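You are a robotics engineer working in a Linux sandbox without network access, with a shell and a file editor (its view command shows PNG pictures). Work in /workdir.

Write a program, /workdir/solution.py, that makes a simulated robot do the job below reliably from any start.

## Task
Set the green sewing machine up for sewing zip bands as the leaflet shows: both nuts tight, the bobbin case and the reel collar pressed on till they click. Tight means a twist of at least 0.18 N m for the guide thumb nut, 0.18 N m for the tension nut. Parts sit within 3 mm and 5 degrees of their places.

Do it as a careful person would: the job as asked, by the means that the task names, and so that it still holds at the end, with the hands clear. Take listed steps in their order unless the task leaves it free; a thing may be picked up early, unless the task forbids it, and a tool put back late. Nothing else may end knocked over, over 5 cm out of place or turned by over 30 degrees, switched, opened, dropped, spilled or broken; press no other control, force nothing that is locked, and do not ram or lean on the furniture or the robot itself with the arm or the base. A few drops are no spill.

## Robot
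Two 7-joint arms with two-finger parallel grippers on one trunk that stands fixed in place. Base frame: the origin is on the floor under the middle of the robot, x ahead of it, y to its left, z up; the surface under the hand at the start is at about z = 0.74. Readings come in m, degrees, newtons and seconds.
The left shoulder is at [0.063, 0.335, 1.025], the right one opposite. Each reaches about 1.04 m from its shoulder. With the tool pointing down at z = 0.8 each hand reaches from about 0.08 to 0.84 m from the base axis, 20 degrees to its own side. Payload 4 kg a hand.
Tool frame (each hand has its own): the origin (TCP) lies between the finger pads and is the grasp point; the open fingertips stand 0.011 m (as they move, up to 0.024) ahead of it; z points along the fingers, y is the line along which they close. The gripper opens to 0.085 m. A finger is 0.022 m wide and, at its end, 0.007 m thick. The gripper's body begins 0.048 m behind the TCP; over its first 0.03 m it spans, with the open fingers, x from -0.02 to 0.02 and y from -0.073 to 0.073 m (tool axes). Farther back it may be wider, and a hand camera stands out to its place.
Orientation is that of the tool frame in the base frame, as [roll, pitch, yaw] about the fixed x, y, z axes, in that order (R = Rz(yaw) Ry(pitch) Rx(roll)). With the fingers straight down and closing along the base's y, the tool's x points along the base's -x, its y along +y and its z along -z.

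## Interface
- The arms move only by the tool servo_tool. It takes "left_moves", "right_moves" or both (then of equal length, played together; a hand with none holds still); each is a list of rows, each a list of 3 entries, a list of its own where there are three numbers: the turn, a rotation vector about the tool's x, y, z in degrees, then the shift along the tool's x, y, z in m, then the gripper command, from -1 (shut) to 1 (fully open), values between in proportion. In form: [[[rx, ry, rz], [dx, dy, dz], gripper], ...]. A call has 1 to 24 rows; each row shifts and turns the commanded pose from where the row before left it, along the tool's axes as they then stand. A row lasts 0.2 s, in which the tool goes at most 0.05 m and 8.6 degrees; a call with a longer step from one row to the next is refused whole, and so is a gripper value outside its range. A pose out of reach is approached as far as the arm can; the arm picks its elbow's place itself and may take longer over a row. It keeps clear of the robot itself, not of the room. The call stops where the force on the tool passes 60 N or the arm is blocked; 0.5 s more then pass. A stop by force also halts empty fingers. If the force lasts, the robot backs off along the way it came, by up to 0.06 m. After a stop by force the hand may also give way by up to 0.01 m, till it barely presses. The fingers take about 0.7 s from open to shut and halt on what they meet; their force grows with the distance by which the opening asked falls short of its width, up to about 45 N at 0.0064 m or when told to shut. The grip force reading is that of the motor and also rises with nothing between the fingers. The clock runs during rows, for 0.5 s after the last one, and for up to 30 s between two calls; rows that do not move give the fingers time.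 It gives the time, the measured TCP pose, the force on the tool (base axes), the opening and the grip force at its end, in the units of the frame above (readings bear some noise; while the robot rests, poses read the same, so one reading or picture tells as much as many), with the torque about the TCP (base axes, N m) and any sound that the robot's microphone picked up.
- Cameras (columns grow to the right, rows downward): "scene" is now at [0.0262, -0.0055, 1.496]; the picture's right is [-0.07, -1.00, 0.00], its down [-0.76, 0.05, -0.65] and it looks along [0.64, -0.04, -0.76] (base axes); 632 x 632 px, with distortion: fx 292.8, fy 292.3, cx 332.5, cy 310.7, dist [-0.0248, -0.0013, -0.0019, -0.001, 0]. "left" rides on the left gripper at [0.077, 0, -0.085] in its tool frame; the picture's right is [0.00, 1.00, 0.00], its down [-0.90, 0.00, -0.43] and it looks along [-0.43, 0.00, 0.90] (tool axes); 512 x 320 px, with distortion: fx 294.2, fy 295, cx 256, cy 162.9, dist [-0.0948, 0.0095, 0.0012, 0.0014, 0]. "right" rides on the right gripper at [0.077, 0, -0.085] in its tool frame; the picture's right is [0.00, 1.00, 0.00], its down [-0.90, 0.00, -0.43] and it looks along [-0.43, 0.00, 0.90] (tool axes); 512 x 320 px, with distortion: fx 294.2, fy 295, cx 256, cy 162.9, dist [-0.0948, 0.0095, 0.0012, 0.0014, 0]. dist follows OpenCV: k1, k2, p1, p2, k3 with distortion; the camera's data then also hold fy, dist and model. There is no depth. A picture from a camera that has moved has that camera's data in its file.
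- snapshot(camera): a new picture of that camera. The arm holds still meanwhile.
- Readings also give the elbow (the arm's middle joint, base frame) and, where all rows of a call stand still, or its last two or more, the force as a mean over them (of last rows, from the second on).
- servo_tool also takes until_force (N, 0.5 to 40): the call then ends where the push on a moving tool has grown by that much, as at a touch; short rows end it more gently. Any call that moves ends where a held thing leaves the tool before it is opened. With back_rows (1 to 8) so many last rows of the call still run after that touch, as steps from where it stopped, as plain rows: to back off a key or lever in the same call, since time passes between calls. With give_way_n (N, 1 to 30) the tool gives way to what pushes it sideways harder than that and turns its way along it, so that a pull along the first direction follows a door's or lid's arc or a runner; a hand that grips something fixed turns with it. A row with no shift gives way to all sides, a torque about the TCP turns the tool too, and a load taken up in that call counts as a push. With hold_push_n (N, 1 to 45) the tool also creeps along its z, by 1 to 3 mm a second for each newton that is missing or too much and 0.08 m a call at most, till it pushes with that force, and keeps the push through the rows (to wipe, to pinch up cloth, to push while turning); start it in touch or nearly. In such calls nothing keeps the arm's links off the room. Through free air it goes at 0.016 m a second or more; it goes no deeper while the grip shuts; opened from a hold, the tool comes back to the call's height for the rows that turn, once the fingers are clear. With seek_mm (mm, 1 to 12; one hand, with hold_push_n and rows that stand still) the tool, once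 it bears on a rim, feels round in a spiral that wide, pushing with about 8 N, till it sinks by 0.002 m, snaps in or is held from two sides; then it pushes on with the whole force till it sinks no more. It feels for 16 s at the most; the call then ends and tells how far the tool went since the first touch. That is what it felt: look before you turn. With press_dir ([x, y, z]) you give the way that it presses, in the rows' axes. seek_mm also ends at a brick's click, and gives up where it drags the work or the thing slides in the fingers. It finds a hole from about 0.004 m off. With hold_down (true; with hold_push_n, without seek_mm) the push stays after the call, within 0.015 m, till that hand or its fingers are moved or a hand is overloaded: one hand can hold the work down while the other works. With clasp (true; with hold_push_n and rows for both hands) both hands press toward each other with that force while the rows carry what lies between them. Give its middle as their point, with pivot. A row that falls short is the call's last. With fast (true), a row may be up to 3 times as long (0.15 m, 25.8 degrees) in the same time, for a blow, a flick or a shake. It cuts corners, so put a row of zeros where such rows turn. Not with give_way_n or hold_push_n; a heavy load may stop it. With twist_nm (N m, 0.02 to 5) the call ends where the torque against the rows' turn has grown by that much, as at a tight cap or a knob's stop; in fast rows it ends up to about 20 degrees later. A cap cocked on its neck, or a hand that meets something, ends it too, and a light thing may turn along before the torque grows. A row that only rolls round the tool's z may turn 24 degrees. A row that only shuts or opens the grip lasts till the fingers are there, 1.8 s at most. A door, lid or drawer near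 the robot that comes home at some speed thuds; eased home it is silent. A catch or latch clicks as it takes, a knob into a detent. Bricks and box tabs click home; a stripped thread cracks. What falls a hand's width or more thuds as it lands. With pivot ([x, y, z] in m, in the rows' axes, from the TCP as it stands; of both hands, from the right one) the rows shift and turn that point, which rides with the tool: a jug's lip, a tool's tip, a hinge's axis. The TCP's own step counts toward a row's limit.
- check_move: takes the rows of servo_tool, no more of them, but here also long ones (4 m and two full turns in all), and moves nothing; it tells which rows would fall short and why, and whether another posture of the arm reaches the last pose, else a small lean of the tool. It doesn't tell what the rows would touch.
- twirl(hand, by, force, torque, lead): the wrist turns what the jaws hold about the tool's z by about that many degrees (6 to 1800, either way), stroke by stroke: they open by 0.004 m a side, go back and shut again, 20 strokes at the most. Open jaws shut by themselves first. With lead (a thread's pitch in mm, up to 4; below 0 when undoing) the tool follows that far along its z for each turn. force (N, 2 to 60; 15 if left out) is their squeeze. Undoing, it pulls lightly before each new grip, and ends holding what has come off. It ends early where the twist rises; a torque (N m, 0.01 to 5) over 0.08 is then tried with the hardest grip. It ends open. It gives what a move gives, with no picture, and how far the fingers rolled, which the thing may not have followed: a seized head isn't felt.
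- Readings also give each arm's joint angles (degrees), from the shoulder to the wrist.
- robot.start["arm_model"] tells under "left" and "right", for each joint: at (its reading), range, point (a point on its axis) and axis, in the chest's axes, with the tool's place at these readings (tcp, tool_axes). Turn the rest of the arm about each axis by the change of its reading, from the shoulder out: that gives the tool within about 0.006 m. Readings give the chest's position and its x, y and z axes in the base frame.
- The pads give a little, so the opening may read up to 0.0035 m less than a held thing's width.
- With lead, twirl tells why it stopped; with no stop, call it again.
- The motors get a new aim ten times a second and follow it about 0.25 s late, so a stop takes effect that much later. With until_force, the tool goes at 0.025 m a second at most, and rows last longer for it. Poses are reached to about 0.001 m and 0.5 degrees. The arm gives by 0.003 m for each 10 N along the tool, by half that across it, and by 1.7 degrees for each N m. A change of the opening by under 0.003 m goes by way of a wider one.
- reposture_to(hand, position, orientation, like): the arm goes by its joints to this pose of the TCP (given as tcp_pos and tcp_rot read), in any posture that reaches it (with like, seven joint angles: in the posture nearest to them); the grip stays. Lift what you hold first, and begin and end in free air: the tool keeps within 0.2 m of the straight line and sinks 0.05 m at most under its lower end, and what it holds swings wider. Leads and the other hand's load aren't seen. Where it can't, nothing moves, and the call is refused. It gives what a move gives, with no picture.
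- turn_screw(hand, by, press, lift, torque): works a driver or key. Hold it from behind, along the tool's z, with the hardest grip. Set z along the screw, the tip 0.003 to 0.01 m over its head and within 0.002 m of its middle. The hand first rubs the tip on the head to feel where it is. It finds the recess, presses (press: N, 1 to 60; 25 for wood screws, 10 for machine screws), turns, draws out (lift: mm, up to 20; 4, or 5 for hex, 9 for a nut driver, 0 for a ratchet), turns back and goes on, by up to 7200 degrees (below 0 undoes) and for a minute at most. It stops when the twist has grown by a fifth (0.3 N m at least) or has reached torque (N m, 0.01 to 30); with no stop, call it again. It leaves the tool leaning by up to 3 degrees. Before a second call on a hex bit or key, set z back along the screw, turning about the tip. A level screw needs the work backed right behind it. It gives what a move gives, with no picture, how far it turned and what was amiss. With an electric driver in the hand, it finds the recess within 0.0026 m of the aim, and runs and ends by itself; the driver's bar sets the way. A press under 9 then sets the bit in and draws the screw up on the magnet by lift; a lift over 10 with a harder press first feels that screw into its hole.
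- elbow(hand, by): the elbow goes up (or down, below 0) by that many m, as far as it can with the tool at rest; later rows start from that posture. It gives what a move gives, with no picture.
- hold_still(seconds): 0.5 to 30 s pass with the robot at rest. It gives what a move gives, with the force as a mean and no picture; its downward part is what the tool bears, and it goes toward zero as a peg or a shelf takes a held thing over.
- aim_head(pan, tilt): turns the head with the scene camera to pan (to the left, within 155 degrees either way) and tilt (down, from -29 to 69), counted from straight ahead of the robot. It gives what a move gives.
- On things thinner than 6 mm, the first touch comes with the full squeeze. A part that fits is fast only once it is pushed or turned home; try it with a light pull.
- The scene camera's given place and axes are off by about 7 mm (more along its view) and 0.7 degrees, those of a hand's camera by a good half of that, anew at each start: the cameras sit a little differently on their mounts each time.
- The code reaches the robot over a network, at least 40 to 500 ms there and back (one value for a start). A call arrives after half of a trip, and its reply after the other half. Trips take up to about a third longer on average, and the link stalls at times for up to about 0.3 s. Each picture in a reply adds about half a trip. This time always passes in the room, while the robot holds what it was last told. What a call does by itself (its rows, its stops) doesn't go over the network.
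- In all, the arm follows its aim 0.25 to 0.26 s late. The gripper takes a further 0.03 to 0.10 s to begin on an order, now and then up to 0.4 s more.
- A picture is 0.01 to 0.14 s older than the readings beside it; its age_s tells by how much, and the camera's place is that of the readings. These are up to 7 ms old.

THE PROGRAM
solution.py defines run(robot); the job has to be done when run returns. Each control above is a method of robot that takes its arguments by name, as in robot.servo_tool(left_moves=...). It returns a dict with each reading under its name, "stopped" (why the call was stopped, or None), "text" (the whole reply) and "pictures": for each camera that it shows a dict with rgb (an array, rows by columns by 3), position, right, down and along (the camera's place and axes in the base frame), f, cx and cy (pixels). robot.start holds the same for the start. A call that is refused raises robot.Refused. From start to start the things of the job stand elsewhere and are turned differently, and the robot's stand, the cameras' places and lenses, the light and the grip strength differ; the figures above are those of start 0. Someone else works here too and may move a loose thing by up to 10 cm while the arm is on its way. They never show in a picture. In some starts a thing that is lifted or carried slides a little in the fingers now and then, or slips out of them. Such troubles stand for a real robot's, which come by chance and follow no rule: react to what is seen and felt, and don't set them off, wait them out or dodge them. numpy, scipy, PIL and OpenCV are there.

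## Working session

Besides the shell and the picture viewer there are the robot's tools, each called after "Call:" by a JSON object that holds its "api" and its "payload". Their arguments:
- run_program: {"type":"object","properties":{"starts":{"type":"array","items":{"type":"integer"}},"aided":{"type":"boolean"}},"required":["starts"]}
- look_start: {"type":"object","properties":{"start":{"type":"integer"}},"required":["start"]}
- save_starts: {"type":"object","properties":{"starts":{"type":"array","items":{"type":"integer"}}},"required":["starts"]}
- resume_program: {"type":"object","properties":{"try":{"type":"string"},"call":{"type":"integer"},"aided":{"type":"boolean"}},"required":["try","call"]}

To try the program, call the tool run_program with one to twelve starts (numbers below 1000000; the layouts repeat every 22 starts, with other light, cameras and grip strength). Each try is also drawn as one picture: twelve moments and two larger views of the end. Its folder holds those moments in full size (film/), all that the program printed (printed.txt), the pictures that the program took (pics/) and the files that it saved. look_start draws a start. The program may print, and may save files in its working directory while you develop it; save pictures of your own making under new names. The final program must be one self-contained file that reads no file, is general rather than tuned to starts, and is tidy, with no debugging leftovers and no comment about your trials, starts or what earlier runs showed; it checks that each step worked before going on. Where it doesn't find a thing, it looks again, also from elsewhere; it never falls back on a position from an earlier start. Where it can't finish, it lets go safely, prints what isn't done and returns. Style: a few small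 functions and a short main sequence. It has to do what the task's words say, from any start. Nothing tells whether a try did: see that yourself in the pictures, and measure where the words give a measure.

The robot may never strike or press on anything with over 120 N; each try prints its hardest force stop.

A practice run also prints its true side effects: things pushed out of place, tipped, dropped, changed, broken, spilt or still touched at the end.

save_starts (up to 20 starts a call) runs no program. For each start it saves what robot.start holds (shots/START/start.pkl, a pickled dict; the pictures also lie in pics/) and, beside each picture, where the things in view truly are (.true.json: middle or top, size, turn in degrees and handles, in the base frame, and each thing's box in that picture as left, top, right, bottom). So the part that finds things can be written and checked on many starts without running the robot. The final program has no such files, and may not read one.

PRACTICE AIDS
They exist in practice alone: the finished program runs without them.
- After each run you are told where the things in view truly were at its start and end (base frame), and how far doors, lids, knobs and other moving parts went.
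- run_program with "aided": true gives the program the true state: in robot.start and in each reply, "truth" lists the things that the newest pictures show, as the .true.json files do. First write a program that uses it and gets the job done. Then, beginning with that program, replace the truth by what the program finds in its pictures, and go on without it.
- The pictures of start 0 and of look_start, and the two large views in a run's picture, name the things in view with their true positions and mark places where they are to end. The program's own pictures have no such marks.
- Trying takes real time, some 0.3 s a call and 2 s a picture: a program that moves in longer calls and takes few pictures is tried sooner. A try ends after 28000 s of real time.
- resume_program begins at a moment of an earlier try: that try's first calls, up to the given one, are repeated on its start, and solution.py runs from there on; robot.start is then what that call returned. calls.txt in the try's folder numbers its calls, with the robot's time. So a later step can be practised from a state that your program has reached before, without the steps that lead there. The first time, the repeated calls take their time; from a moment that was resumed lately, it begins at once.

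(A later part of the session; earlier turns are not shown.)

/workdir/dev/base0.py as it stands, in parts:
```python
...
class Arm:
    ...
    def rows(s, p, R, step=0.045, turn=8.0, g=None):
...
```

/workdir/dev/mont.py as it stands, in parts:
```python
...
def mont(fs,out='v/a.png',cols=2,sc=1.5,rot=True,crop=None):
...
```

View /workdir/v/a.png

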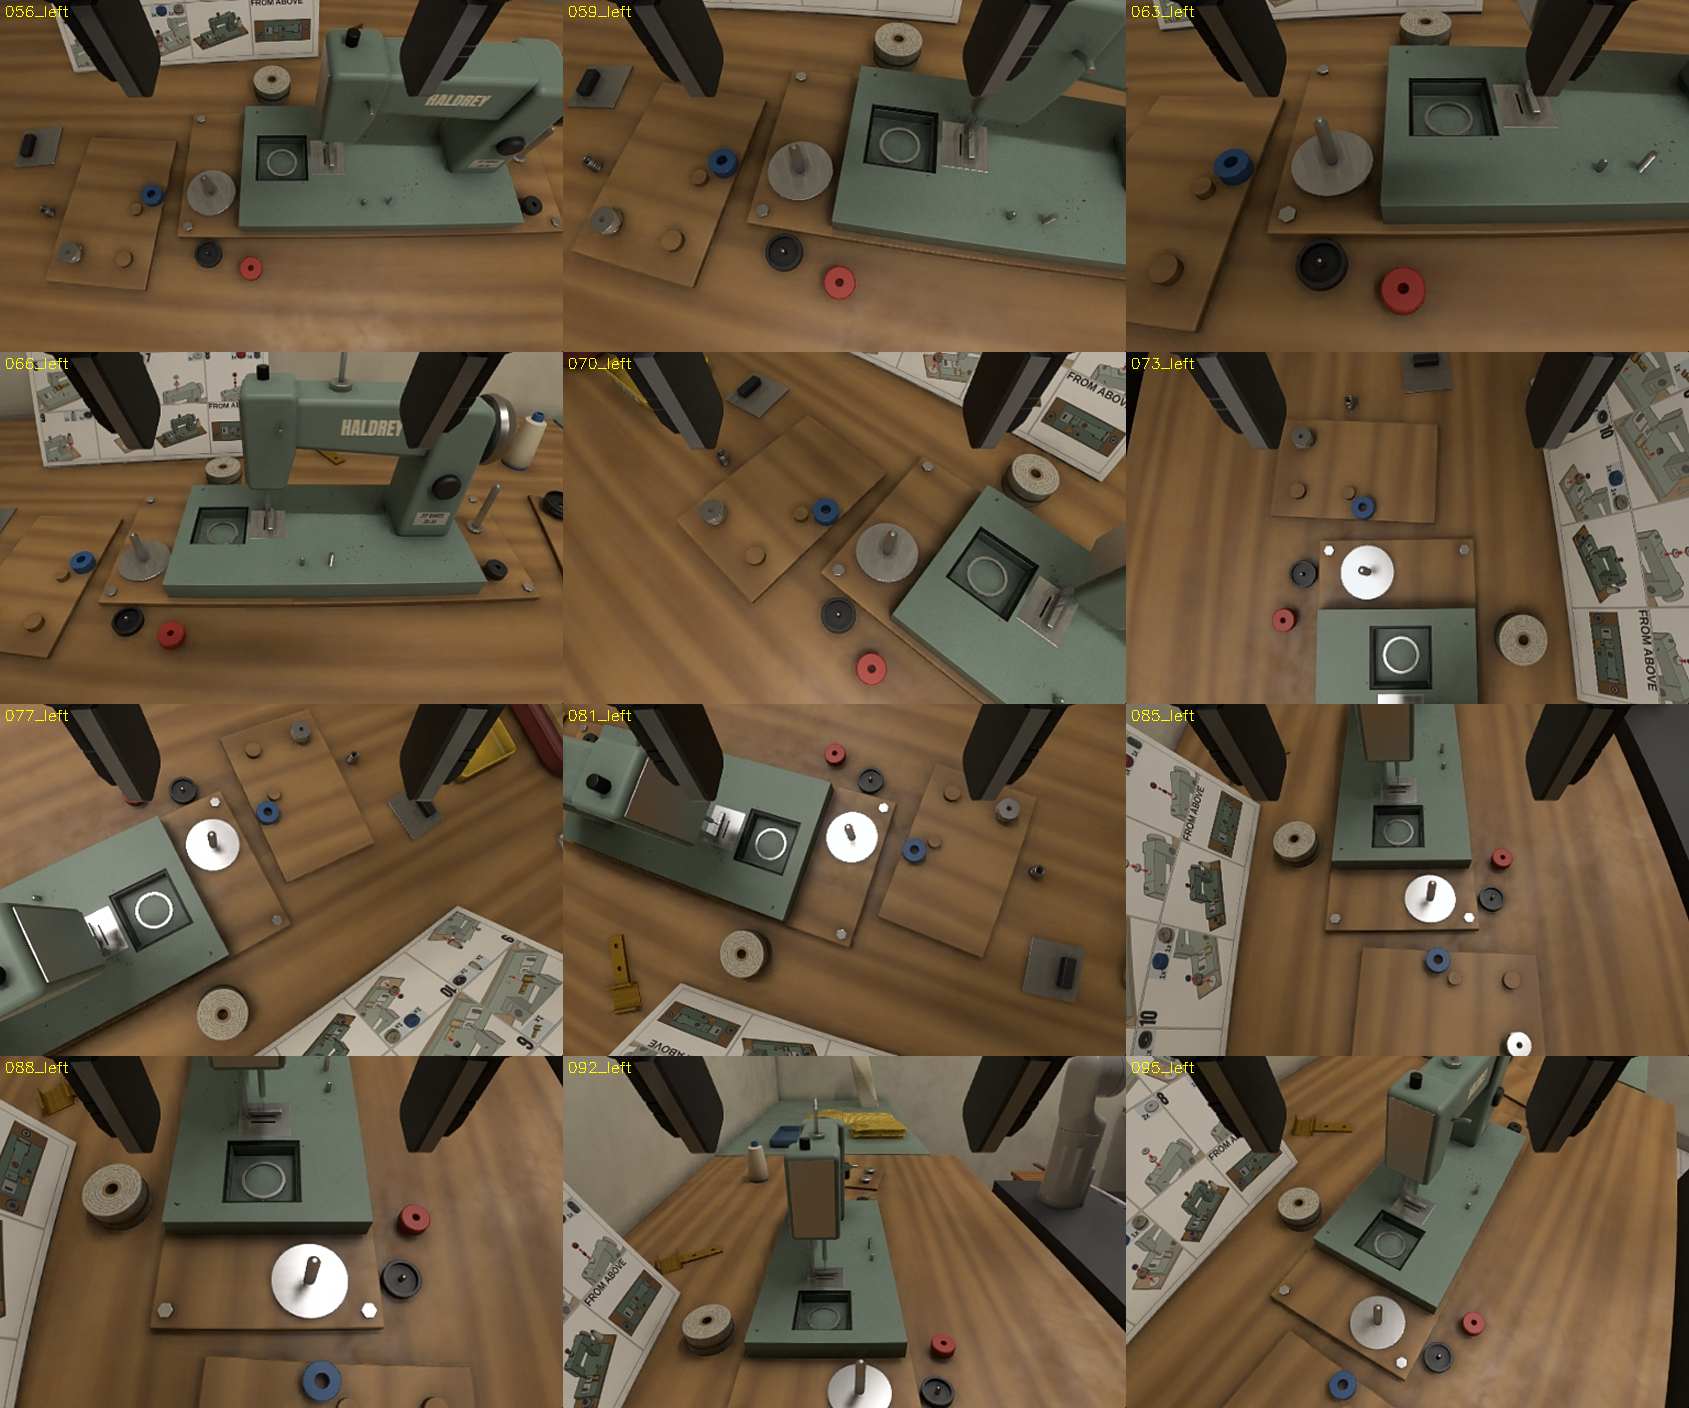

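View /workdir/v/b.png

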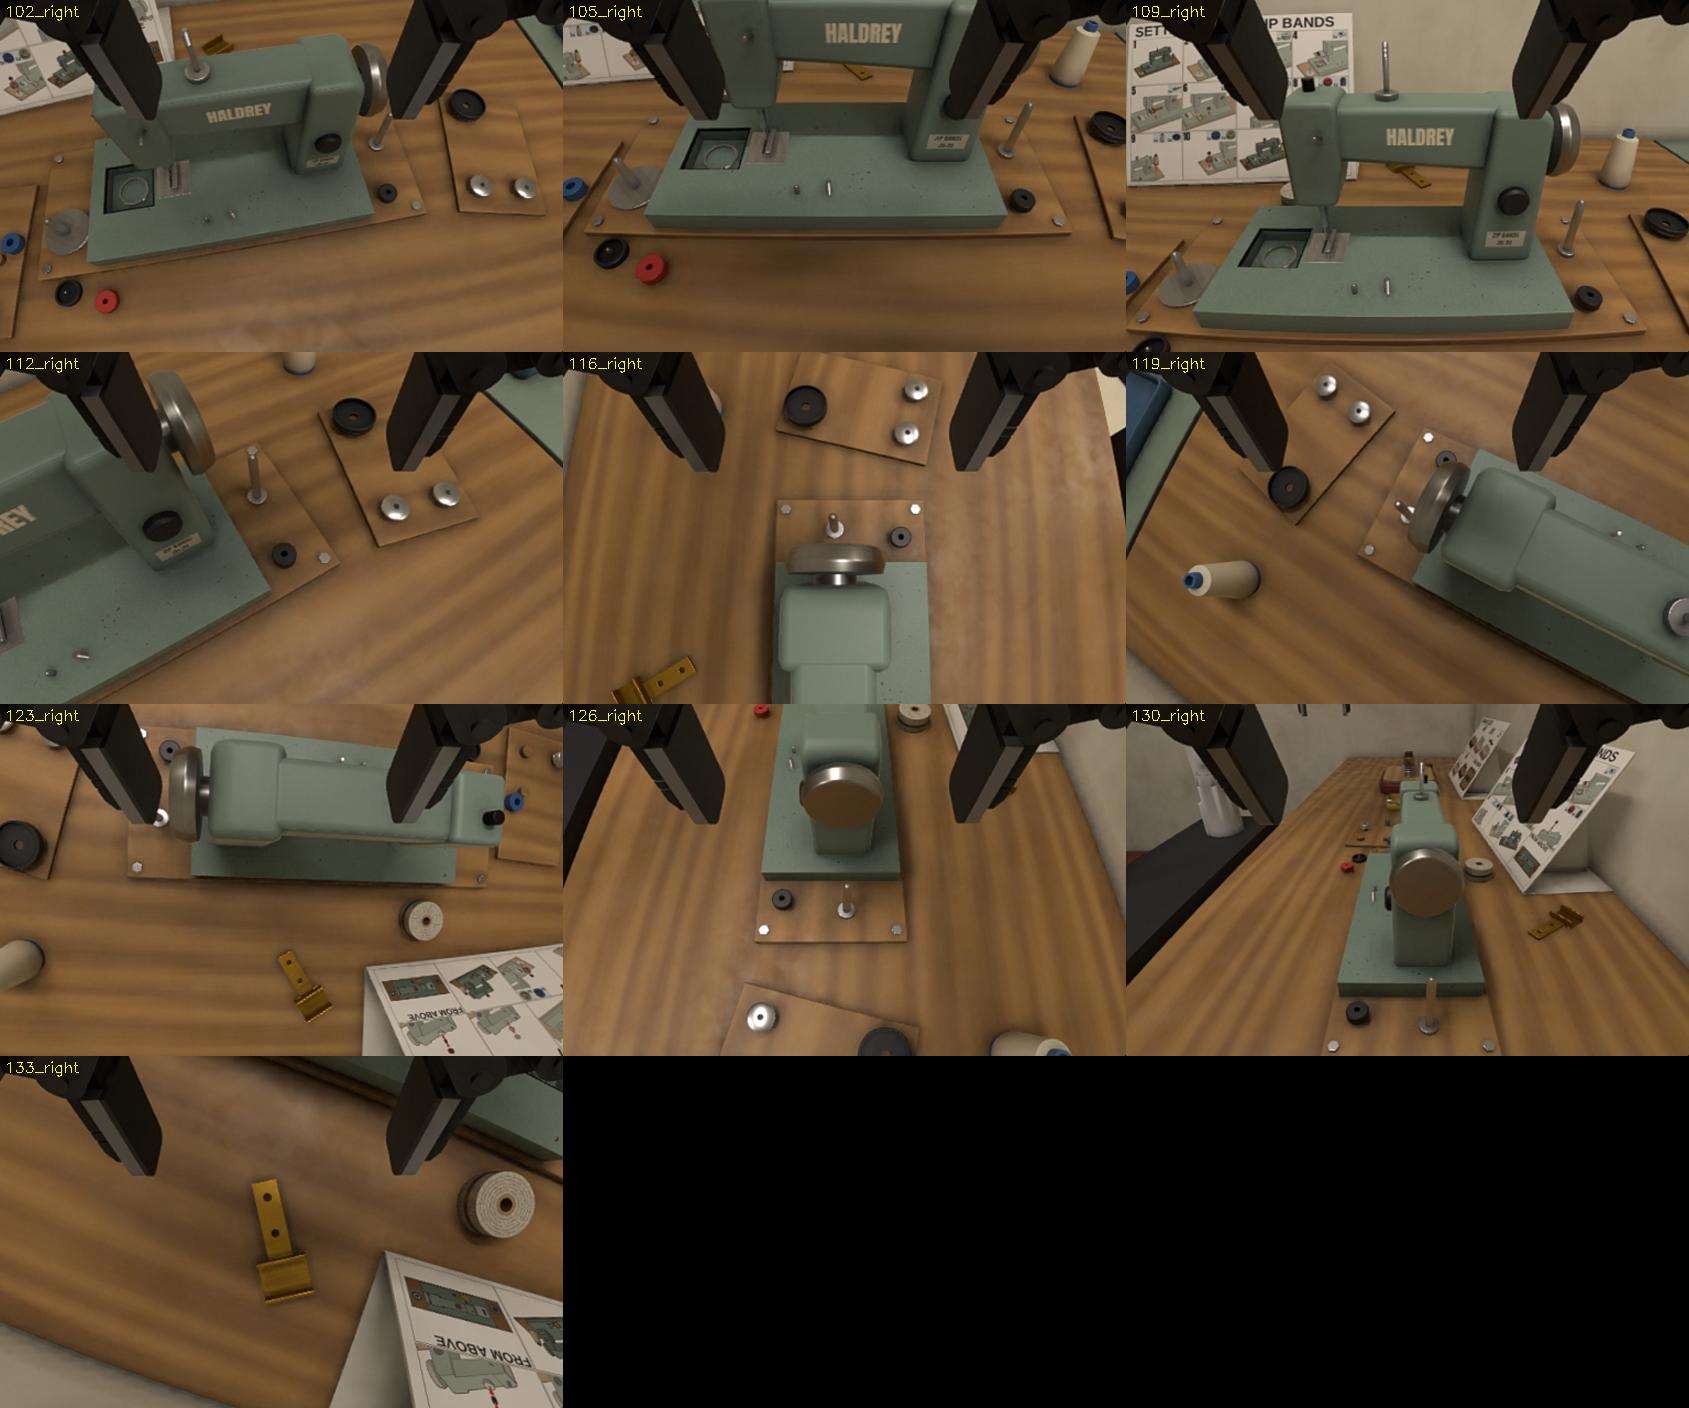

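```bash
cd /workdir; cat > dev/base3.py <<'EOF'
import numpy as np, cv2, pickle
from scipy.spatial.transform import Rotation as Rot
np.set_printoptions(suppress=True,precision=1,linewidth=170)
DOWN=np.diag([-1.,1,-1]); UP=np.array([0,0,1.])
def rot(v): return Rot.from_rotvec(np.radians(v)).as_matrix()
def rvec(R): return np.degrees(Rot.from_matrix(R).as_rotvec())
def orient(yaw,lean=(0,0)): return rot([lean[1],-lean[0],0])@rot([0,0,yaw])@DOWN
def pose(yaw,al=0): return rot([0,0,yaw])@DOWN@rot([0,al,0])
def split(R):
    z=R[:,2]; h=np.hypot(z[0],z[1]); lean=z[:2]/max(h,1e-9)*np.degrees(np.arctan2(h,-z[2]))
    Z=orient(0,lean).T@R
    return -np.degrees(np.arctan2(Z[1,0],Z[0,0])),lean
def tip(w): return np.interp(w,[0,20,40,60,85],[23.9,24.2,22.5,18.7,10.8])
class Arm:
    def __init__(s, robot, side):
        s.r, s.side = robot, side; s.sh=np.array([60,335 if side=='left' else -335,1025.])
        s.take(robot.start); s.g = 1.0 if s.open>84 else s.open/42.5-1; s.n=0; s.sync()
        if robot.start[side+'_gripper_force']>15: s.g=max(-1,(s.open-8)/42.5-1)
    def take(s, rep):
        s.rep = rep
        s.pos = np.array(rep[s.side+'_tcp_pos'])*1e3; s.rot = Rot.from_euler('xyz', rep[s.side+'_tcp_rot'], degrees=True).as_matrix()
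        s.q=np.array(rep[s.side+'_joint angles']); s.f=np.array(rep[s.side+'_force']); s.open=rep[s.side+'_opening']*1e3; s.tq=np.array(rep[s.side+'_ft_torque'])
        return rep
    def az(s,p,R):
        w=p-309.5*R[:,2]-s.sh; return np.degrees(np.arctan2(w[1],w[0]))
    def sync(s): s.cp,s.cR,s.k=s.pos.copy(),s.rot.copy(),1
    def path(s,p,R,step=45):
        y0,l0=split(s.cR); y1,l1=split(R)
        roll0=180-s.q[6] if s.side=='left' else 180+s.q[6]
        a0=s.az(s.cp,s.cR); y0+=360*np.round((a0+roll0-y0)/360)
        a1=s.az(p,R); y1=a1+(y1-a1)%360
        if abs((y1-y0+180)%360-180)<25 and abs(y1-y0)>180 and not 20<(y1-a1)<340: y1=y0+(y1-y0+180)%360-180
        n=int(np.ceil(max(np.linalg.norm(p-s.cp)/step,(abs(y1-y0)+np.linalg.norm(l1-l0))/8,1)))
        ts=list(np.arange(1,n)/n)+[(n-1+t)/n for t in (0.5,0.8,0.93,0.98,1)]
        return [(s.cp+(p-s.cp)*t,orient(y0+(y1-y0)*t,l0+(l1-l0)*t)) for t in ts]
    def play(s,poses,idle=0,**k):
        for i in range(0,len(poses),22):
            p,R=s.cp,s.cR; rows=[]
            for q,Q in poses[i:i+22]:
                rows.append([rvec(R.T@Q).tolist(),(R.T@(q-p)/1e3).tolist(),s.g]); p,R=q,Q
            last=i+22>=len(poses)
            if last: rows+=[[[0,0,0],[0,0,0],s.g]]*idle
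            rep=s.take(s.r.servo_tool(**{s.side+'_moves':rows},**k)); s.cp,s.cR=p,R
            if rep['stopped'] or ('hold_push_n' in k): s.sync(); break
            if last and np.linalg.norm(s.f)<3:
                s.k+=1; g=max(1/s.k,0.25)
                if np.linalg.norm(s.pos-s.cp)>4: g=1;s.k=1
                s.cp=s.cp+g*(s.pos-s.cp); s.cR=rot(g*rvec(s.rot@s.cR.T))@s.cR
        return rep
    def say(s,*a):
        ex={k:v for k,v in s.rep.items() if not k.startswith(('left_','right_','chest','head','clock','text','stopped','pictures','truth','left joints','right joints'))}
        print(s.side[0],*a,'| tcp',s.pos,'F',s.f,'T',np.round(s.tq,2).tolist(),'w %.1f'%s.open,'gf',s.rep[s.side+'_gripper_force'],s.rep['stopped'] or '',ex or '',s.q if abs(s.q[6])>160 else '')
    def go(s,p,R=None,step=45,**k):
        p=np.array(p,float); R=s.cR if R is None else R
        rep=s.play(s.path(p,R,step),1,**k)
        if rep['stopped'] or np.linalg.norm(s.pos-p)>2.5: s.say('go',p)
        return rep
    def push(s,d,F,step=4,v=-UP):
        n=int(np.ceil(d/step)); s.play([(s.cp+v*d*(i+1)/n,s.cR) for i in range(n)],0,until_force=F); s.say('push',d,F)
    def press(s,F,n=6,**k):
        s.play([(s.cp,s.cR)]*n,0,hold_push_n=F,press_dir=(s.cR.T@-UP).tolist(),**k); s.say('press',F,k)
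    def grip(s,w,idle=0):
        s.g=float(np.clip(w/42.5-1,-1,1)); return s.take(s.r.servo_tool(**{s.side+'_moves':[[[0,0,0],[0,0,0],s.g]]*(1+idle)}))
    def snap(s,*names):
        r=s.r.snapshot(camera=s.side); p=r['pictures'][s.side]
        pickle.dump(dict(p,side=s.side,tcp=s.pos/1e3,rot=s.rot,open=s.open/1e3,truth=r.get('truth')),open(f'shot_{s.side}_{s.n:03d}.pkl','wb')); s.n+=1
        T=r.get('truth') or []
        if isinstance(T,dict): T=T.get('things',[])
        for t in T:
            if t['name'] in names: print('   truth',t['name'],t['centre'],'yaw',t['yaw'],'tilt',t['tilt'],t['foot_top_z'])
        return p
    def at(s,c,R,w): return np.array(c,float)-R[:,2]*tip(w)
    def pick(s,c,R,w,hi=900,extra=12,sq=8):
        p=s.at(c,R,w); s.go(np.r_[s.cp[:2],max(hi,s.cp[2])]); s.go(np.r_[p[:2],s.cp[2]],R); s.grip(w+extra)
        s.go(p+UP*15); s.go(p,step=5); s.grip(w-sq,1); s.say('gripped'); s.go(p+UP*30,step=10); s.say('lifted')
    def carry(s,c,R,w,hi=900,above=15):
        p=s.at(c,R,w)+UP*above; s.go(np.r_[s.cp[:2],hi]); s.go(np.r_[p[:2],hi],R); s.go(p+UP*10); s.go(p,step=5); s.say('over')
CAM=np.array([76.5,0,-84.3]); AL=np.array([-0.43,0,0.903])
def view(arm, target, dist, R,*names):
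    arm.go(np.array(target)-R@(CAM+AL*dist),R); arm.take(arm.r.hold_still(seconds=0.5))
    return arm.snap(*names)
def M(u,v,z): return np.array([587.+v,-80-u,z])
EOF
cat dev/base3.py > solution.py; cat >> solution.py <<'EOF'
def run(robot):
    L,Rr=Arm(robot,'left'),Arm(robot,'right')
    Rr.go([350,-450,1100],orient(-90))
    n='bobbin case'
    L.go([400,200,1000],pose(180,-12))
    view(L,[472,140,750],130,pose(180,10),n)
    L.pick([472,140,746.5],pose(180,-12),34,hi=880,extra=10); L.snap(n)
    R=pose(270,-12)
    L.carry(M(-128,5,761+6.5),R,34,hi=860,above=5); L.snap(n)
    L.push(20,3,step=2); L.snap(n)
    L.push(10,10,step=1)
    L.push(10,15,step=1); L.snap(n)
    L.press(25); L.snap(n)
    L.press(35); L.snap(n)
    L.grip(40); L.go(L.cp+UP*50); L.snap(n)
EOF
```

```text
(no output)
```

Call:
{"api": "run_program", "payload": {"starts": [0], "aided": true}}

```text
start 0: the program ran to its end; ended at 54 s after 31 calls; force stops 0; side effects: none; picture: runs/011_start0/film.png
truly, at the start (base frame, m): large bobbin middle [0.466, 0.312, 0.761], turned -93.0 degrees; bay cover plate middle [0.629, 0.423, 0.747], turned -84.0 degrees; zip guide middle [0.826, -0.108, 0.747], turned -148.0 degrees; tension disc middle [0.512, -0.429, 0.759], turned -104.0 degrees; tension disc middle [0.496, -0.495, 0.759], turned -104.0 degrees; tension spring middle [0.524, 0.368, 0.749], turned 91.0 degrees; cone dish middle [0.647, -0.468, 0.761], turned -104.0 degrees; small thread cone middle [0.791, -0.473, 0.791], turned 84.0 degrees; zip reel middle [0.73, 0.063, 0.755], turned -177.0 degrees; bobbin case middle [0.472, 0.14, 0.746], turned -14.0 degrees; guide thumb nut middle [0.527, -0.29, 0.758], turned 103.0 degrees; tension nut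 middle [0.453, 0.086, 0.748], turned 75.0 degrees; reel collar middle [0.546, 0.22, 0.754], turned -20.0 degrees
truly, at the end (base frame, m): large bobbin middle [0.466, 0.312, 0.761], turned -93.0 degrees; bay cover plate middle [0.629, 0.423, 0.747], turned -84.0 degrees; zip guide middle [0.826, -0.108, 0.747], turned -148.0 degrees; tension disc middle [0.512, -0.429, 0.759], turned -104.0 degrees; tension disc middle [0.496, -0.495, 0.759], turned -104.0 degrees; tension spring middle [0.524, 0.368, 0.749], turned 91.0 degrees; cone dish middle [0.647, -0.468, 0.761], turned -104.0 degrees; small thread cone middle [0.791, -0.473, 0.791], turned 84.0 degrees; zip reel middle [0.73, 0.063, 0.755], turned -177.0 degrees; bobbin case middle [0.592, 0.048, 0.766], turned 75.0 degrees; guide thumb nut middle [0.527, -0.29, 0.758], turned 103.0 degrees; tension nut middle [0.453, 0.086, 0.748], turned 75.0 degrees; reel collar middle [0.546, 0.22, 0.754], turned -20.0 degrees; parts block middle [0.534, 0.275, 0.748], turned -93.0 degrees; leaflet middle [0.885, 0.202, 0.873], turned -86.0 degrees; parts block middle [0.572, -0.48, 0.748], turned -104.0 degrees
   truth bobbin case [0.472, 0.14, 0.746] yaw -14.0 tilt 0 [0.74, 0.753]
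l gripped | tcp [476.6 140.3 769.2] F [0.4 0.5 0.9] T [-0.03, -0.02, 0.01] w 33.1 gf 44.3   
l lifted | tcp [475.8 139.8 799.2] F [-0.1 -0.5 -0.2] T [0.02, 0.0, 0.02] w 33.1 gf 44.2   
   truth bobbin case [0.471, 0.14, 0.777] yaw -14.0 tilt 0 [0.77, 0.783]
l over | tcp [591.4  52.5 795.1] F [-0.3  0.3  0.1] T [0.02, 0.06, -0.01] w 33.1 gf 43.8   
   truth bobbin case [0.591, 0.048, 0.772] yaw 76.0 tilt 0 [0.766, 0.779]
l push 20 3 | tcp [592.   53.1 787.6] F [ 0.3 -0.2 -0.3] T [-0.02, 0.01, 0.03] w 33.1 gf 43.4 stopped in row 6 (left hand): the force on the tool changed by as much as was asked; the commanded pose now lies on the row's line, as far along as the tool got {'heard': 'snap'} 
   truth bobbin case [0.592, 0.048, 0.765] yaw 76.0 tilt 0 [0.758, 0.771]
l push 10 10 | tcp [592.   53.1 787.6] F [0.7 1.1 0.3] T [-0.02, -0.02, -0.02] w 33.1 gf 44.3 stopped in row 6 (left hand): the force on the tool changed by as much as was asked; the commanded pose now lies on the row's line, as far along as the tool got  
l push 10 15 | tcp [592.   53.1 787.6] F [0.4 1.5 0.4] T [-0.04, -0.02, -0.02] w 33.1 gf 44.3 stopped in row 10 (left hand): the force on the tool changed by as much as was asked; the commanded pose now lies on the row's line, as far along as the tool got  
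   truth bobbin case [0.592, 0.048, 0.765] yaw 76.0 tilt 0 [0.758, 0.771]
l press 25 {} | tcp [592.1  53.2 787.4] F [-10.3   5.   24.7] T [0.03, 0.24, 0.0] w 33.1 gf 43.9   
   truth bobbin case [0.592, 0.048, 0.765] yaw 76.0 tilt 0 [0.758, 0.771]
l press 35 {} | tcp [591.9  52.8 785.9] F [-11.2   6.4  34.9] T [0.11, 0.38, -0.05] w 33.1 gf 45.2   
   truth bobbin case [0.592, 0.048, 0.765] yaw 75.0 tilt 0 [0.758, 0.771]
l go [591.9  52.8 835.9] | tcp [592.3  53.1 812.9] F [ 0.7 -0.5 -0.1] T [0.0, -0.01, -0.01] w 40.1 gf 0.0   
   truth bobbin case [0.592, 0.048, 0.766] yaw 75.0 tilt 0 [0.759, 0.772]
```

```bash
cd /workdir; cut -c1-260 runs/011_start0/calls.txt; python -c "
from dev.mont import *
fs=sorted(glob.glob('runs/011_start0/pics/*_left.png'))[1:]
mont(fs,'v/a.png',cols=3,sc=1.1)"
```

```text
1 4.0 s servo_tool
2 9.1 s servo_tool
3 11.1 s servo_tool
4 13.9 s servo_tool
5 15.0 s hold_still
6 15.1 s snapshot
7 17.3 s servo_tool
8 19.5 s servo_tool
9 20.7 s servo_tool
10 22.9 s servo_tool
11 25.3 s servo_tool
12 27.2 s servo_tool
13 29.4 s servo_tool
14 29.5 s snapshot
15 31.6 s servo_tool
16 36.0 s servo_tool
17 38.0 s servo_tool
18 40.0 s servo_tool
19 40.1 s snapshot
20 42.0 s servo_tool
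21 42.1 s snapshot
22 44.0 s servo_tool
23 46.6 s servo_tool
24 46.7 s snapshot
25 48.6 s servo_tool
26 48.7 s snapshot
27 50.6 s servo_tool
28 50.7 s snapshot
29 52.1 s servo_tool
30 54.2 s servo_tool
31 54.3 s snapshot
```

View /workdir/v/a.png

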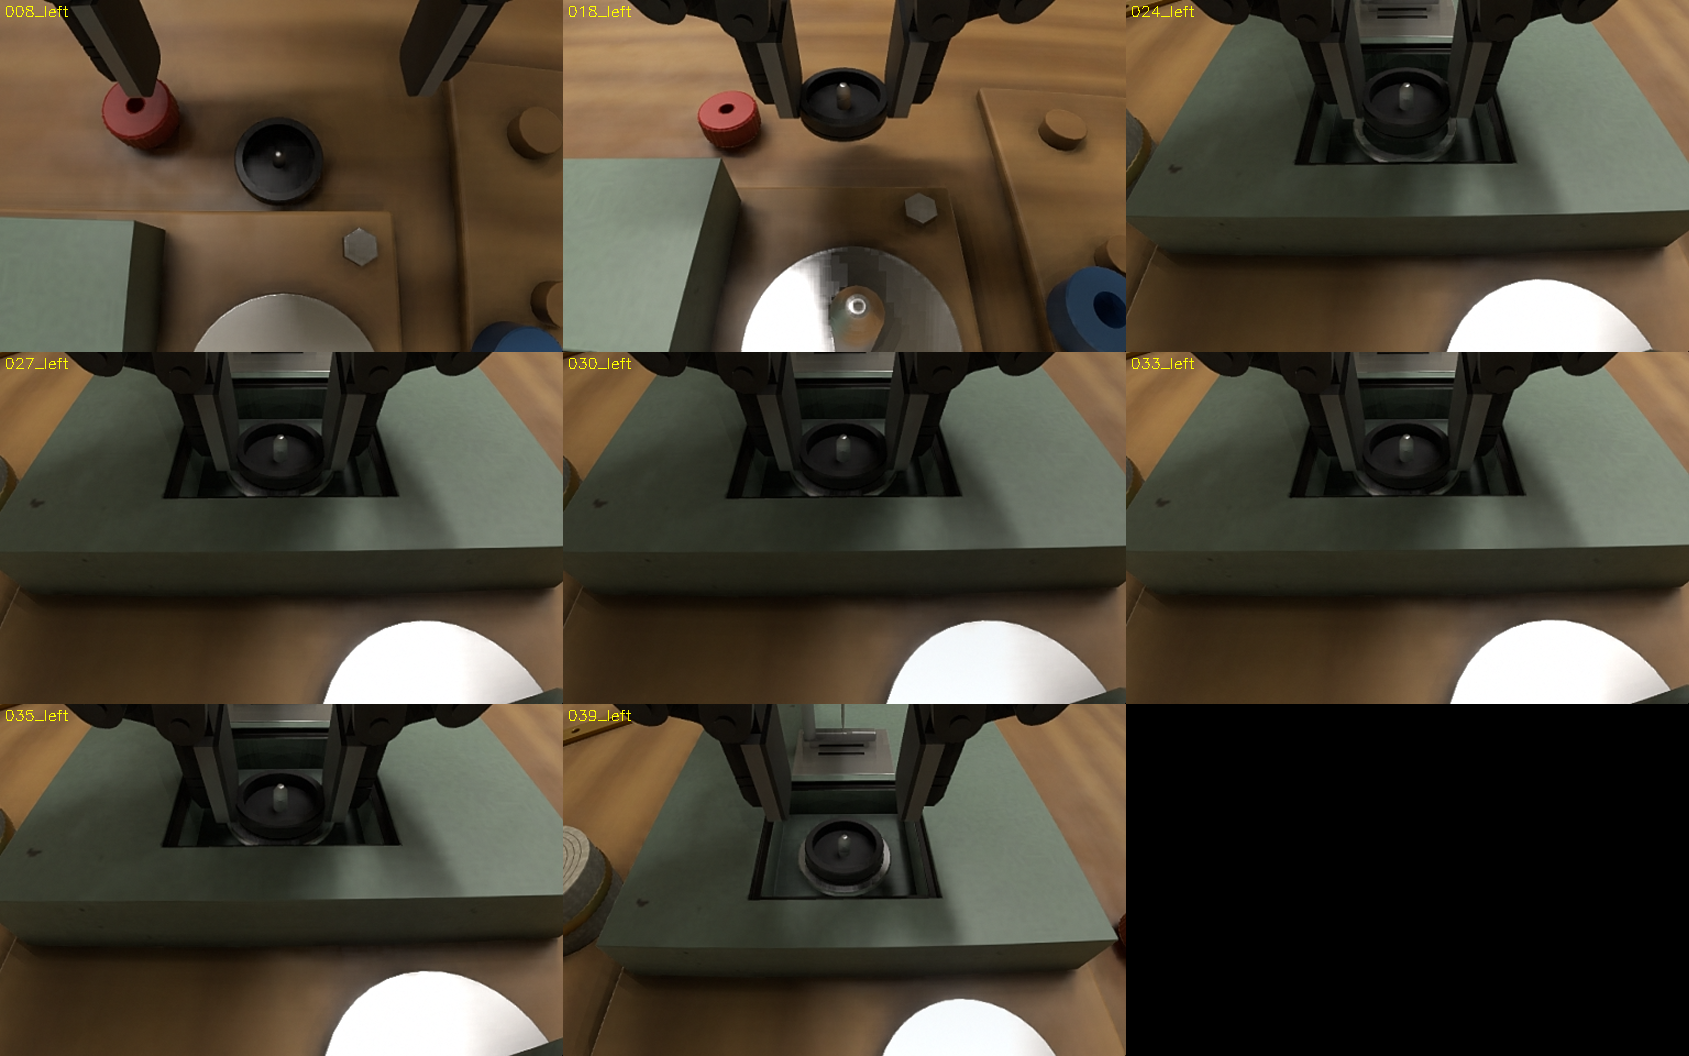

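```bash
cd /workdir
cat dev/base3.py > solution.py; cat >> solution.py <<'EOF'
def run(robot):
    L,Rr=Arm(robot,'left'),Arm(robot,'right')
    n='large bobbin'
    L.go(L.cp+UP*60); L.grip(85)
    L.go([480,250,900],pose(180,0))
    view(L,[466,312,765],125,pose(180,22),n)
    view(L,[466,312,765],125,pose(90,0),n)
    L.pick([466,312,763],pose(180,-12),26,hi=860,extra=10); L.snap(n)
    R=pose(270,-12)
    L.carry(M(-128,5,772+7),R,26,hi=860,above=4); L.snap(n)
    L.push(20,3,step=2); L.snap(n)
    L.grip(32); L.snap(n); L.go(L.cp+UP*40); L.snap(n)
    n='bay cover plate'
    L.go(L.cp+UP*50); L.grip(85)
    view(L,[629,423,745],130,pose(276,24),n)
    view(L,[629,423,745],130,pose(186,-15),n)
    view(L,[629,423,745],130,pose(96,-15),n)
    c=np.array([629,423,747])+rot([0,0,-84])@[-15,0,0]
    L.pick(c,pose(276,-10),36,hi=860,extra=14); L.snap(n)
    L.carry(M(-128-15,5,775.7+7),pose(270,-10),36,hi=860,above=4); L.snap(n)
    L.push(20,3,step=2); L.snap(n)
    L.grip(46); L.go(L.cp+UP*40); L.snap(n)
EOF
```

```text
(no output)
```

Call:
{"api": "resume_program", "payload": {"try": "011_start0", "call": 30, "aided": true}}

```text
start 0: the program ran to its end; ended at 156 s after 58 calls; force stops 0; side effects: none; picture: runs/012_start0/film.png
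truly, at the start (base frame, m): large bobbin middle [0.466, 0.312, 0.761], turned -93.0 degrees; bay cover plate middle [0.629, 0.423, 0.747], turned -84.0 degrees; zip guide middle [0.826, -0.108, 0.747], turned -148.0 degrees; tension disc middle [0.512, -0.429, 0.759], turned -104.0 degrees; tension disc middle [0.496, -0.495, 0.759], turned -104.0 degrees; tension spring middle [0.524, 0.368, 0.749], turned 91.0 degrees; cone dish middle [0.647, -0.468, 0.761], turned -104.0 degrees; small thread cone middle [0.791, -0.473, 0.791], turned 84.0 degrees; zip reel middle [0.73, 0.063, 0.755], turned -177.0 degrees; bobbin case middle [0.472, 0.14, 0.746], turned -14.0 degrees; guide thumb nut middle [0.527, -0.29, 0.758], turned 103.0 degrees; tension nut middle [0.453, 0.086, 0.748], turned 75.0 degrees; reel collar middle [0.546, 0.22, 0.754], turned -20.0 degrees
truly, at the end (base frame, m): bay cover plate middle [0.592, 0.048, 0.78], turned -90.0 degrees; zip guide middle [0.826, -0.108, 0.747], turned -148.0 degrees; tension disc middle [0.512, -0.429, 0.759], turned -104.0 degrees; tension disc middle [0.496, -0.495, 0.759], turned -104.0 degrees; tension spring middle [0.524, 0.368, 0.749], turned 91.0 degrees; cone dish middle [0.647, -0.468, 0.761], turned -104.0 degrees; small thread cone middle [0.791, -0.473, 0.791], turned 84.0 degrees; zip reel middle [0.73, 0.063, 0.755], turned -177.0 degrees; guide thumb nut middle [0.527, -0.29, 0.758], turned 103.0 degrees; tension nut middle [0.453, 0.086, 0.748], turned 75.0 degrees; reel collar middle [0.546, 0.22, 0.754], turned -20.0 degrees; parts block middle [0.534, 0.275, 0.748], turned -93.0 degrees; leaflet middle [0.885, 0.202, 0.873], turned -86.0 degrees; parts block middle [0.572, -0.48, 0.748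], turned -104.0 degrees
   truth large bobbin [0.466, 0.312, 0.761] yaw -93.0 tilt 0 [0.756, 0.767]
   truth large bobbin [0.466, 0.312, 0.761] yaw -93.0 tilt 0 [0.756, 0.767]
l gripped | tcp [470.9 310.9 786.8] F [-1.6  0.1  3.6] T [0.03, -0.01, -0.02] w 25.6 gf 44.2   
l lifted | tcp [469.8 312.3 817. ] F [-0.6 -0.6 -0.6] T [-0.01, 0.01, 0.01] w 25.6 gf 44.4   
   truth large bobbin [0.465, 0.312, 0.792] yaw -93.0 tilt 1 [0.786, 0.797]
l over | tcp [591.3  52.8 806.7] F [-0.2 -0.3  0.3] T [0.0, 0.06, 0.01] w 25.6 gf 43.8   
   truth large bobbin [0.592, 0.048, 0.782] yaw -3.0 tilt 1 [0.776, 0.787]
l push 20 3 | tcp [591.4  52.3 792.6] F [1.3 0.8 0.3] T [0.02, 0.02, 0.02] w 25.6 gf 43.6 stopped in row 9 (left hand): the force on the tool changed by as much as was asked; the commanded pose now lies on the row's line, as far along as the tool got {'heard': 'snap'} 
   truth large bobbin [0.591, 0.048, 0.767] yaw -3.0 tilt 1 [0.762, 0.773]
   truth large bobbin [0.591, 0.048, 0.767] yaw -5.0 tilt 0 [0.761, 0.772]
   truth large bobbin [0.591, 0.048, 0.767] yaw -5.0 tilt 0 [0.761, 0.772]
   truth bay cover plate [0.629, 0.423, 0.747] yaw -84.0 tilt 0 [0.74, 0.755]
   truth bay cover plate [0.629, 0.423, 0.747] yaw -84.0 tilt 0 [0.74, 0.755]
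   truth bay cover plate [0.629, 0.423, 0.747] yaw -84.0 tilt 0 [0.74, 0.755]
l gripped | tcp [627.9 441.3 769.3] F [-0.3  0.3  0.5] T [0.01, 0.0, 0.03] w 36.1 gf 43.7   
l lifted | tcp [626.4 442.1 799. ] F [ 0.8  0.3 -1.8] T [0.05, -0.01, 0.0] w 36.1 gf 44.0   
   truth bay cover plate [0.628, 0.424, 0.777] yaw -84.0 tilt 0 [0.77, 0.785]
l over | tcp [591.5  67.2 809.4] F [ 0.6  0.6 -1.4] T [0.01, 0.02, -0.01] w 36.1 gf 43.7   
   truth bay cover plate [0.592, 0.048, 0.788] yaw -90.0 tilt 0 [0.78, 0.795]
l push 20 3 | tcp [592.3  66.8 802.1] F [ 0.3 -0.6  0.7] T [0.02, -0.06, -0.04] w 36.1 gf 43.8 stopped in row 6 (left hand): the force on the tool changed by as much as was asked; the commanded pose now lies on the row's line, as far along as the tool got  
   truth bay cover plate [0.592, 0.048, 0.781] yaw -90.0 tilt 0 [0.773, 0.788]
   truth bay cover plate [0.592, 0.048, 0.78] yaw -90.0 tilt 0 [0.773, 0.788]
```

```bash
cd /workdir; ls runs/012_start0/pics | grep png | tr '\n' ' '; python -c "
from dev.mont import *
fs=sorted(glob.glob('runs/012_start0/pics/*_left.png'))[-14:]
fs=[fs[i] for i in (0,1,2,4,6,7,8,9,10,11,12,13)]
mont(fs,'v/a.png',cols=4,sc=1.6,crop=(126,60,386,300))"
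```

```text
046_left.png 050_left.png 060_left.png 067_left.png 069_left.png 072_left.png 074_left.png 080_left.png 084_left.png 088_left.png 099_left.png 105_left.png 107_left.png 111_left.png 
```

View /workdir/v/a.png

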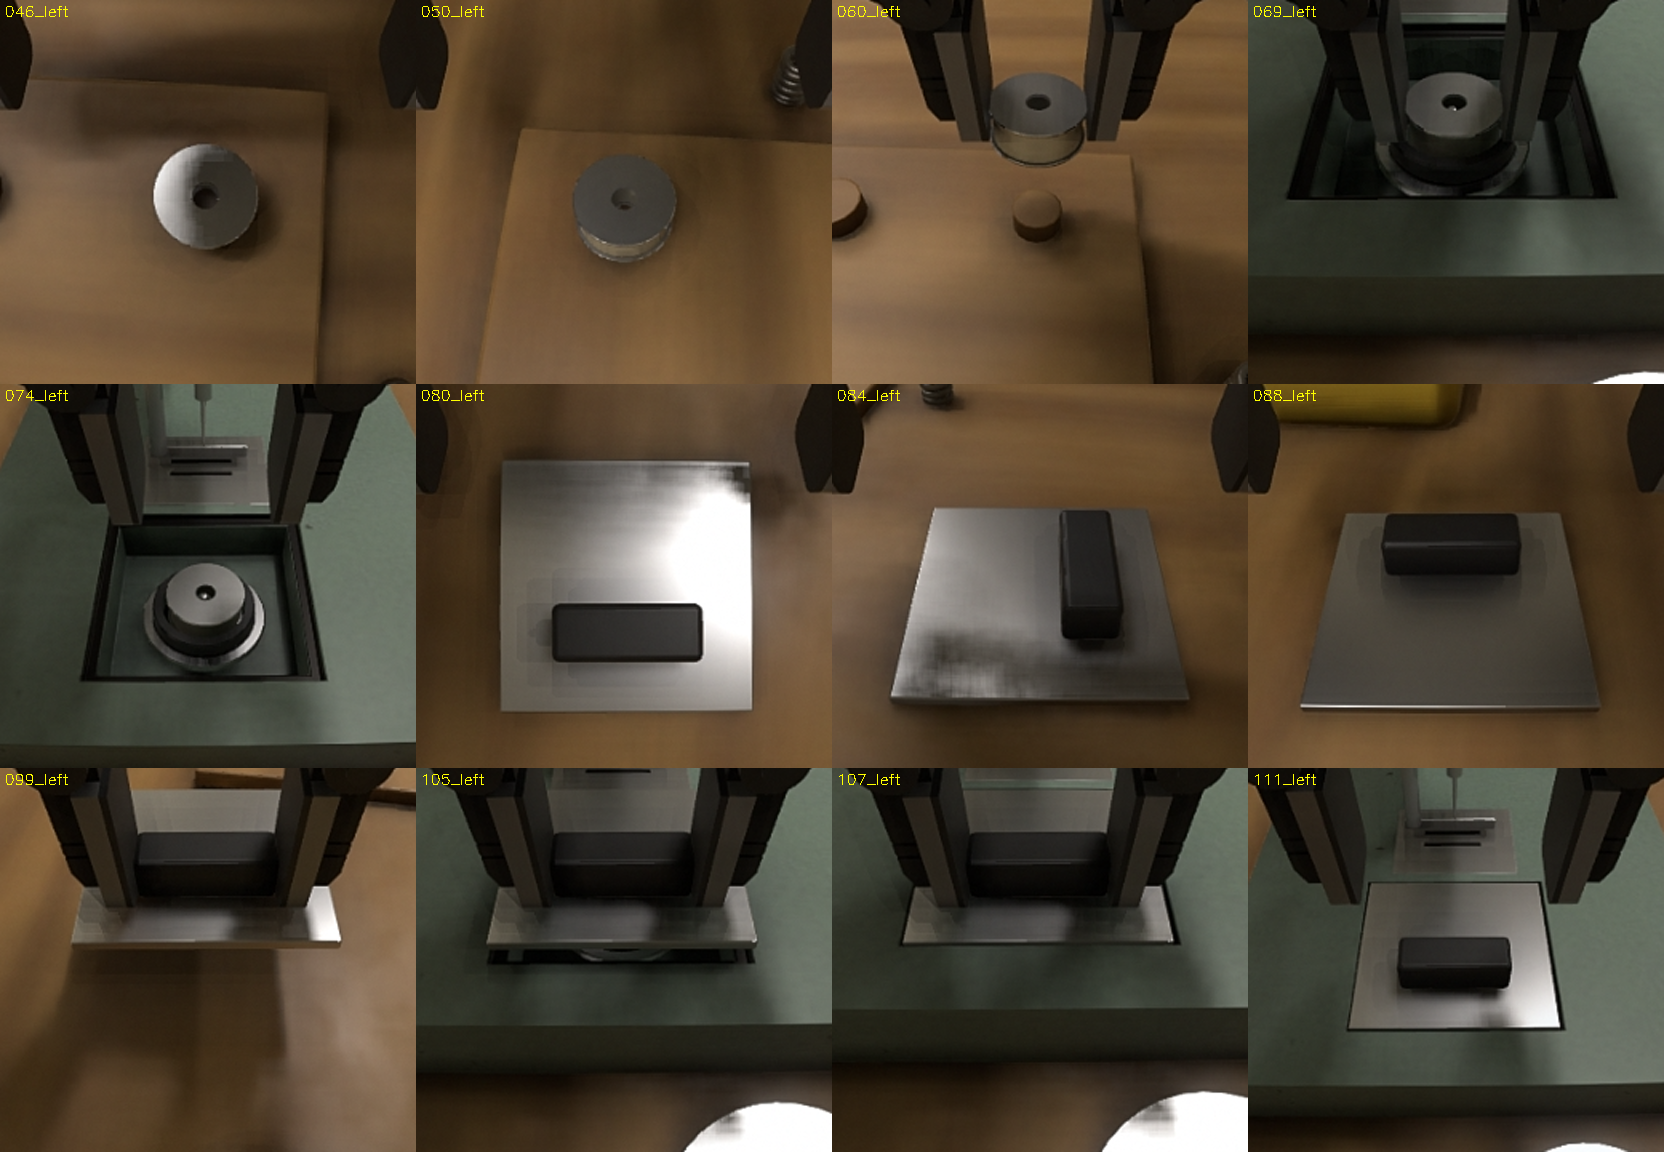

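```bash
cd /workdir; cat dev/base3.py > solution.py; cat >> solution.py <<'EOF'
def run(robot):
    L,Rr=Arm(robot,'left'),Arm(robot,'right')
    n='bobbin case'
    print(robot.start['text'][:1500])
    for i in range(8):
        L.play([(L.cp+UP*1.5,L.cR)]+[(L.cp+UP*1.5,L.cR)]*2,0,give_way_n=30) if 0 else None
        p=L.cp+UP*1.5; L.take(robot.servo_tool(left_moves=[[[0,0,0],(L.cR.T@UP*.0015).tolist(),L.g]]+[[[0,0,0],[0,0,0],L.g]]*3)); L.say('pull',i)
    L.snap(n); L.sync()
    for i in range(16):
        L.take(robot.servo_tool(left_moves=[[[0,0,0],(L.cR.T@UP*-.0015).tolist(),L.g]]+[[[0,0,0],[0,0,0],L.g]]*3)); L.say('push',i)
    L.snap(n)
    print(L.rep['text'][:600])
EOF
```

```text
(no output)
```

Call:
{"api": "resume_program", "payload": {"try": "011_start0", "call": 20, "aided": true}}

```text
start 0: the program ran to its end; ended at 76 s after 26 calls; force stops 0; side effects: zm case is still touched; picture: runs/013_start0/film.png
truly, at the start (base frame, m): large bobbin middle [0.466, 0.312, 0.761], turned -93.0 degrees; bay cover plate middle [0.629, 0.423, 0.747], turned -84.0 degrees; zip guide middle [0.826, -0.108, 0.747], turned -148.0 degrees; tension disc middle [0.512, -0.429, 0.759], turned -104.0 degrees; tension disc middle [0.496, -0.495, 0.759], turned -104.0 degrees; tension spring middle [0.524, 0.368, 0.749], turned 91.0 degrees; cone dish middle [0.647, -0.468, 0.761], turned -104.0 degrees; small thread cone middle [0.791, -0.473, 0.791], turned 84.0 degrees; zip reel middle [0.73, 0.063, 0.755], turned -177.0 degrees; bobbin case middle [0.472, 0.14, 0.746], turned -14.0 degrees; guide thumb nut middle [0.527, -0.29, 0.758], turned 103.0 degrees; tension nut middle [0.453, 0.086, 0.748], turned 75.0 degrees; reel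 collar middle [0.546, 0.22, 0.754], turned -20.0 degrees
truly, at the end (base frame, m): large bobbin middle [0.466, 0.312, 0.761], turned -93.0 degrees; bay cover plate middle [0.629, 0.423, 0.747], turned -84.0 degrees; zip guide middle [0.826, -0.108, 0.747], turned -148.0 degrees; tension disc middle [0.512, -0.429, 0.759], turned -104.0 degrees; tension disc middle [0.496, -0.495, 0.759], turned -104.0 degrees; tension spring middle [0.524, 0.368, 0.749], turned 91.0 degrees; cone dish middle [0.647, -0.468, 0.761], turned -104.0 degrees; small thread cone middle [0.791, -0.473, 0.791], turned 84.0 degrees; zip reel middle [0.73, 0.063, 0.755], turned -177.0 degrees; bobbin case middle [0.592, 0.048, 0.765], turned 76.0 degrees; guide thumb nut middle [0.527, -0.29, 0.758], turned 103.0 degrees; tension nut middle [0.453, 0.086, 0.748], turned 75.0 degrees; reel collar middle [0.546, 0.22, 0.754], turned -20.0 degrees; parts block middle [0.534, 0.275, 0.748], turned -93.0 degrees; leaflet middle [0.885, 0.202, 0.873], turned -86.0 degrees; parts block middle [0.572, -0.48, 0.748], turned -104.0 degrees
[0.5 0.4 0.2] T [0.01, -0.01, -0.01] w 32.8 gf 43.9   
l pull 6 | tcp [591.1  52.5 796.9] F [-0.8  0.2 -0.4] T [-0.02, -0.01, -0.02] w 32.8 gf 43.9   
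l pull 7 | tcp [592.3  53.3 798.7] F [0.4 0.1 0.3] T [0.04, 0.01, 0.01] w 32.8 gf 43.7   
   truth bobbin case [0.592, 0.049, 0.777] yaw 76.0 tilt 0 [0.77, 0.783]
l push 0 | tcp [591.3  52.3 797.8] F [ 0.   0.8 -0.6] T [0.0, -0.03, 0.0] w 32.8 gf 43.6   
l push 1 | tcp [591.5  53.4 795.9] F [0.6 0.  0.2] T [0.04, -0.02, 0.02] w 32.8 gf 44.3   
l push 2 | tcp [591.5  54.2 793.6] F [ 0.  -1.1  0.1] T [0.04, 0.03, 0.0] w 32.8 gf 43.5   
l push 3 | tcp [591.7  53.2 792.6] F [-0.4  0.1  0.3] T [-0.01, -0.02, 0.04] w 32.8 gf 43.7   
l push 4 | tcp [592.   53.  791.8] F [-0.3 -0.8  0.2] T [-0.03, -0.01, 0.05] w 32.8 gf 43.7   
l push 5 | tcp [591.7  53.  789.4] F [ 0.3  0.8 -0.7] T [0.02, 0.02, 0.02] w 32.8 gf 43.9   
l push 6 | tcp [591.9  52.3 788.6] F [-0.3  0.5  0.6] T [0.04, 0.0, 0.01] w 32.8 gf 43.9   
l push 7 | tcp [592.   52.4 787.9] F [-0.8 -0.5  1.8] T [0.0, -0.01, -0.01] w 32.8 gf 44.1   
l push 8 | tcp [591.9  52.8 786.9] F [-0.4  2.2  3.2] T [0.03, 0.05, 0.0] w 32.8 gf 44.1  {'heard': 'snap'} 
l push 9 | tcp [591.9  52.8 786.9] F [-0.8  1.   3.8] T [0.0, 0.04, 0.03] w 32.8 gf 44.0   
l push 10 | tcp [591.9  52.8 786.9] F [-2.   1.4  8.6] T [0.05, 0.08, 0.02] w 32.8 gf 44.2   
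l push 11 | tcp [591.9  52.9 786.9] F [-2.8  2.8 11. ] T [0.01, 0.07, 0.01] w 32.8 gf 44.1   
l push 12 | tcp [591.9  52.8 786.9] F [-4.5  4.3 12.5] T [0.06, 0.03, 0.01] w 32.8 gf 43.7   
l push 13 | tcp [591.9  52.9 786.9] F [-5.7  3.2 15.5] T [0.09, 0.12, -0.02] w 32.8 gf 44.2   
l push 14 | tcp [591.9  52.9 786.8] F [-5.8  2.9 17.7] T [0.07, 0.19, -0.02] w 32.8 gf 43.9   
l push 15 | tcp [592.   52.9 786.8] F [-7.3  5.4 20.2] T [0.08, 0.2, -0.03] w 32.8 gf 44.0   
   truth bobbin case [0.592, 0.048, 0.765] yaw 76.0 tilt 0 [0.758, 0.771]
clock: 75.9
left_tcp_pos: [0.592, 0.0529, 0.7868]
left_tcp_rot: [179.8, 12.1, 89.7]
left_force: [-7.3, 5.4, 20.2]
left_mean force: [-7.18, 5.11, 19.83]
left_ft_torque: [0.08, 0.2, -0.03]
left_opening: 0.0328
left_gripper_force: 44.0
left_joint angles: [38.0, 54.1, 31.1, 78.6, -45.0, 56.4, -81.7]
left_elbow: [0.333, 0.1219, 1.2681]
right_tcp_pos: [0.3492, -0.4505, 1.1006]
right_tcp_rot: [-179.9, 0.0, 89.8]
right_force: [0.3, -0.1, 0.0]
right_mean force: [0.01, -0.22, 0.19]
right_ft_torque: [-0.02, 0.02, -0.02]
right_opening: 0.0853
right_gripper_force: 0.0
right_joint angles: [-73.1, 2.5, -51.9
```

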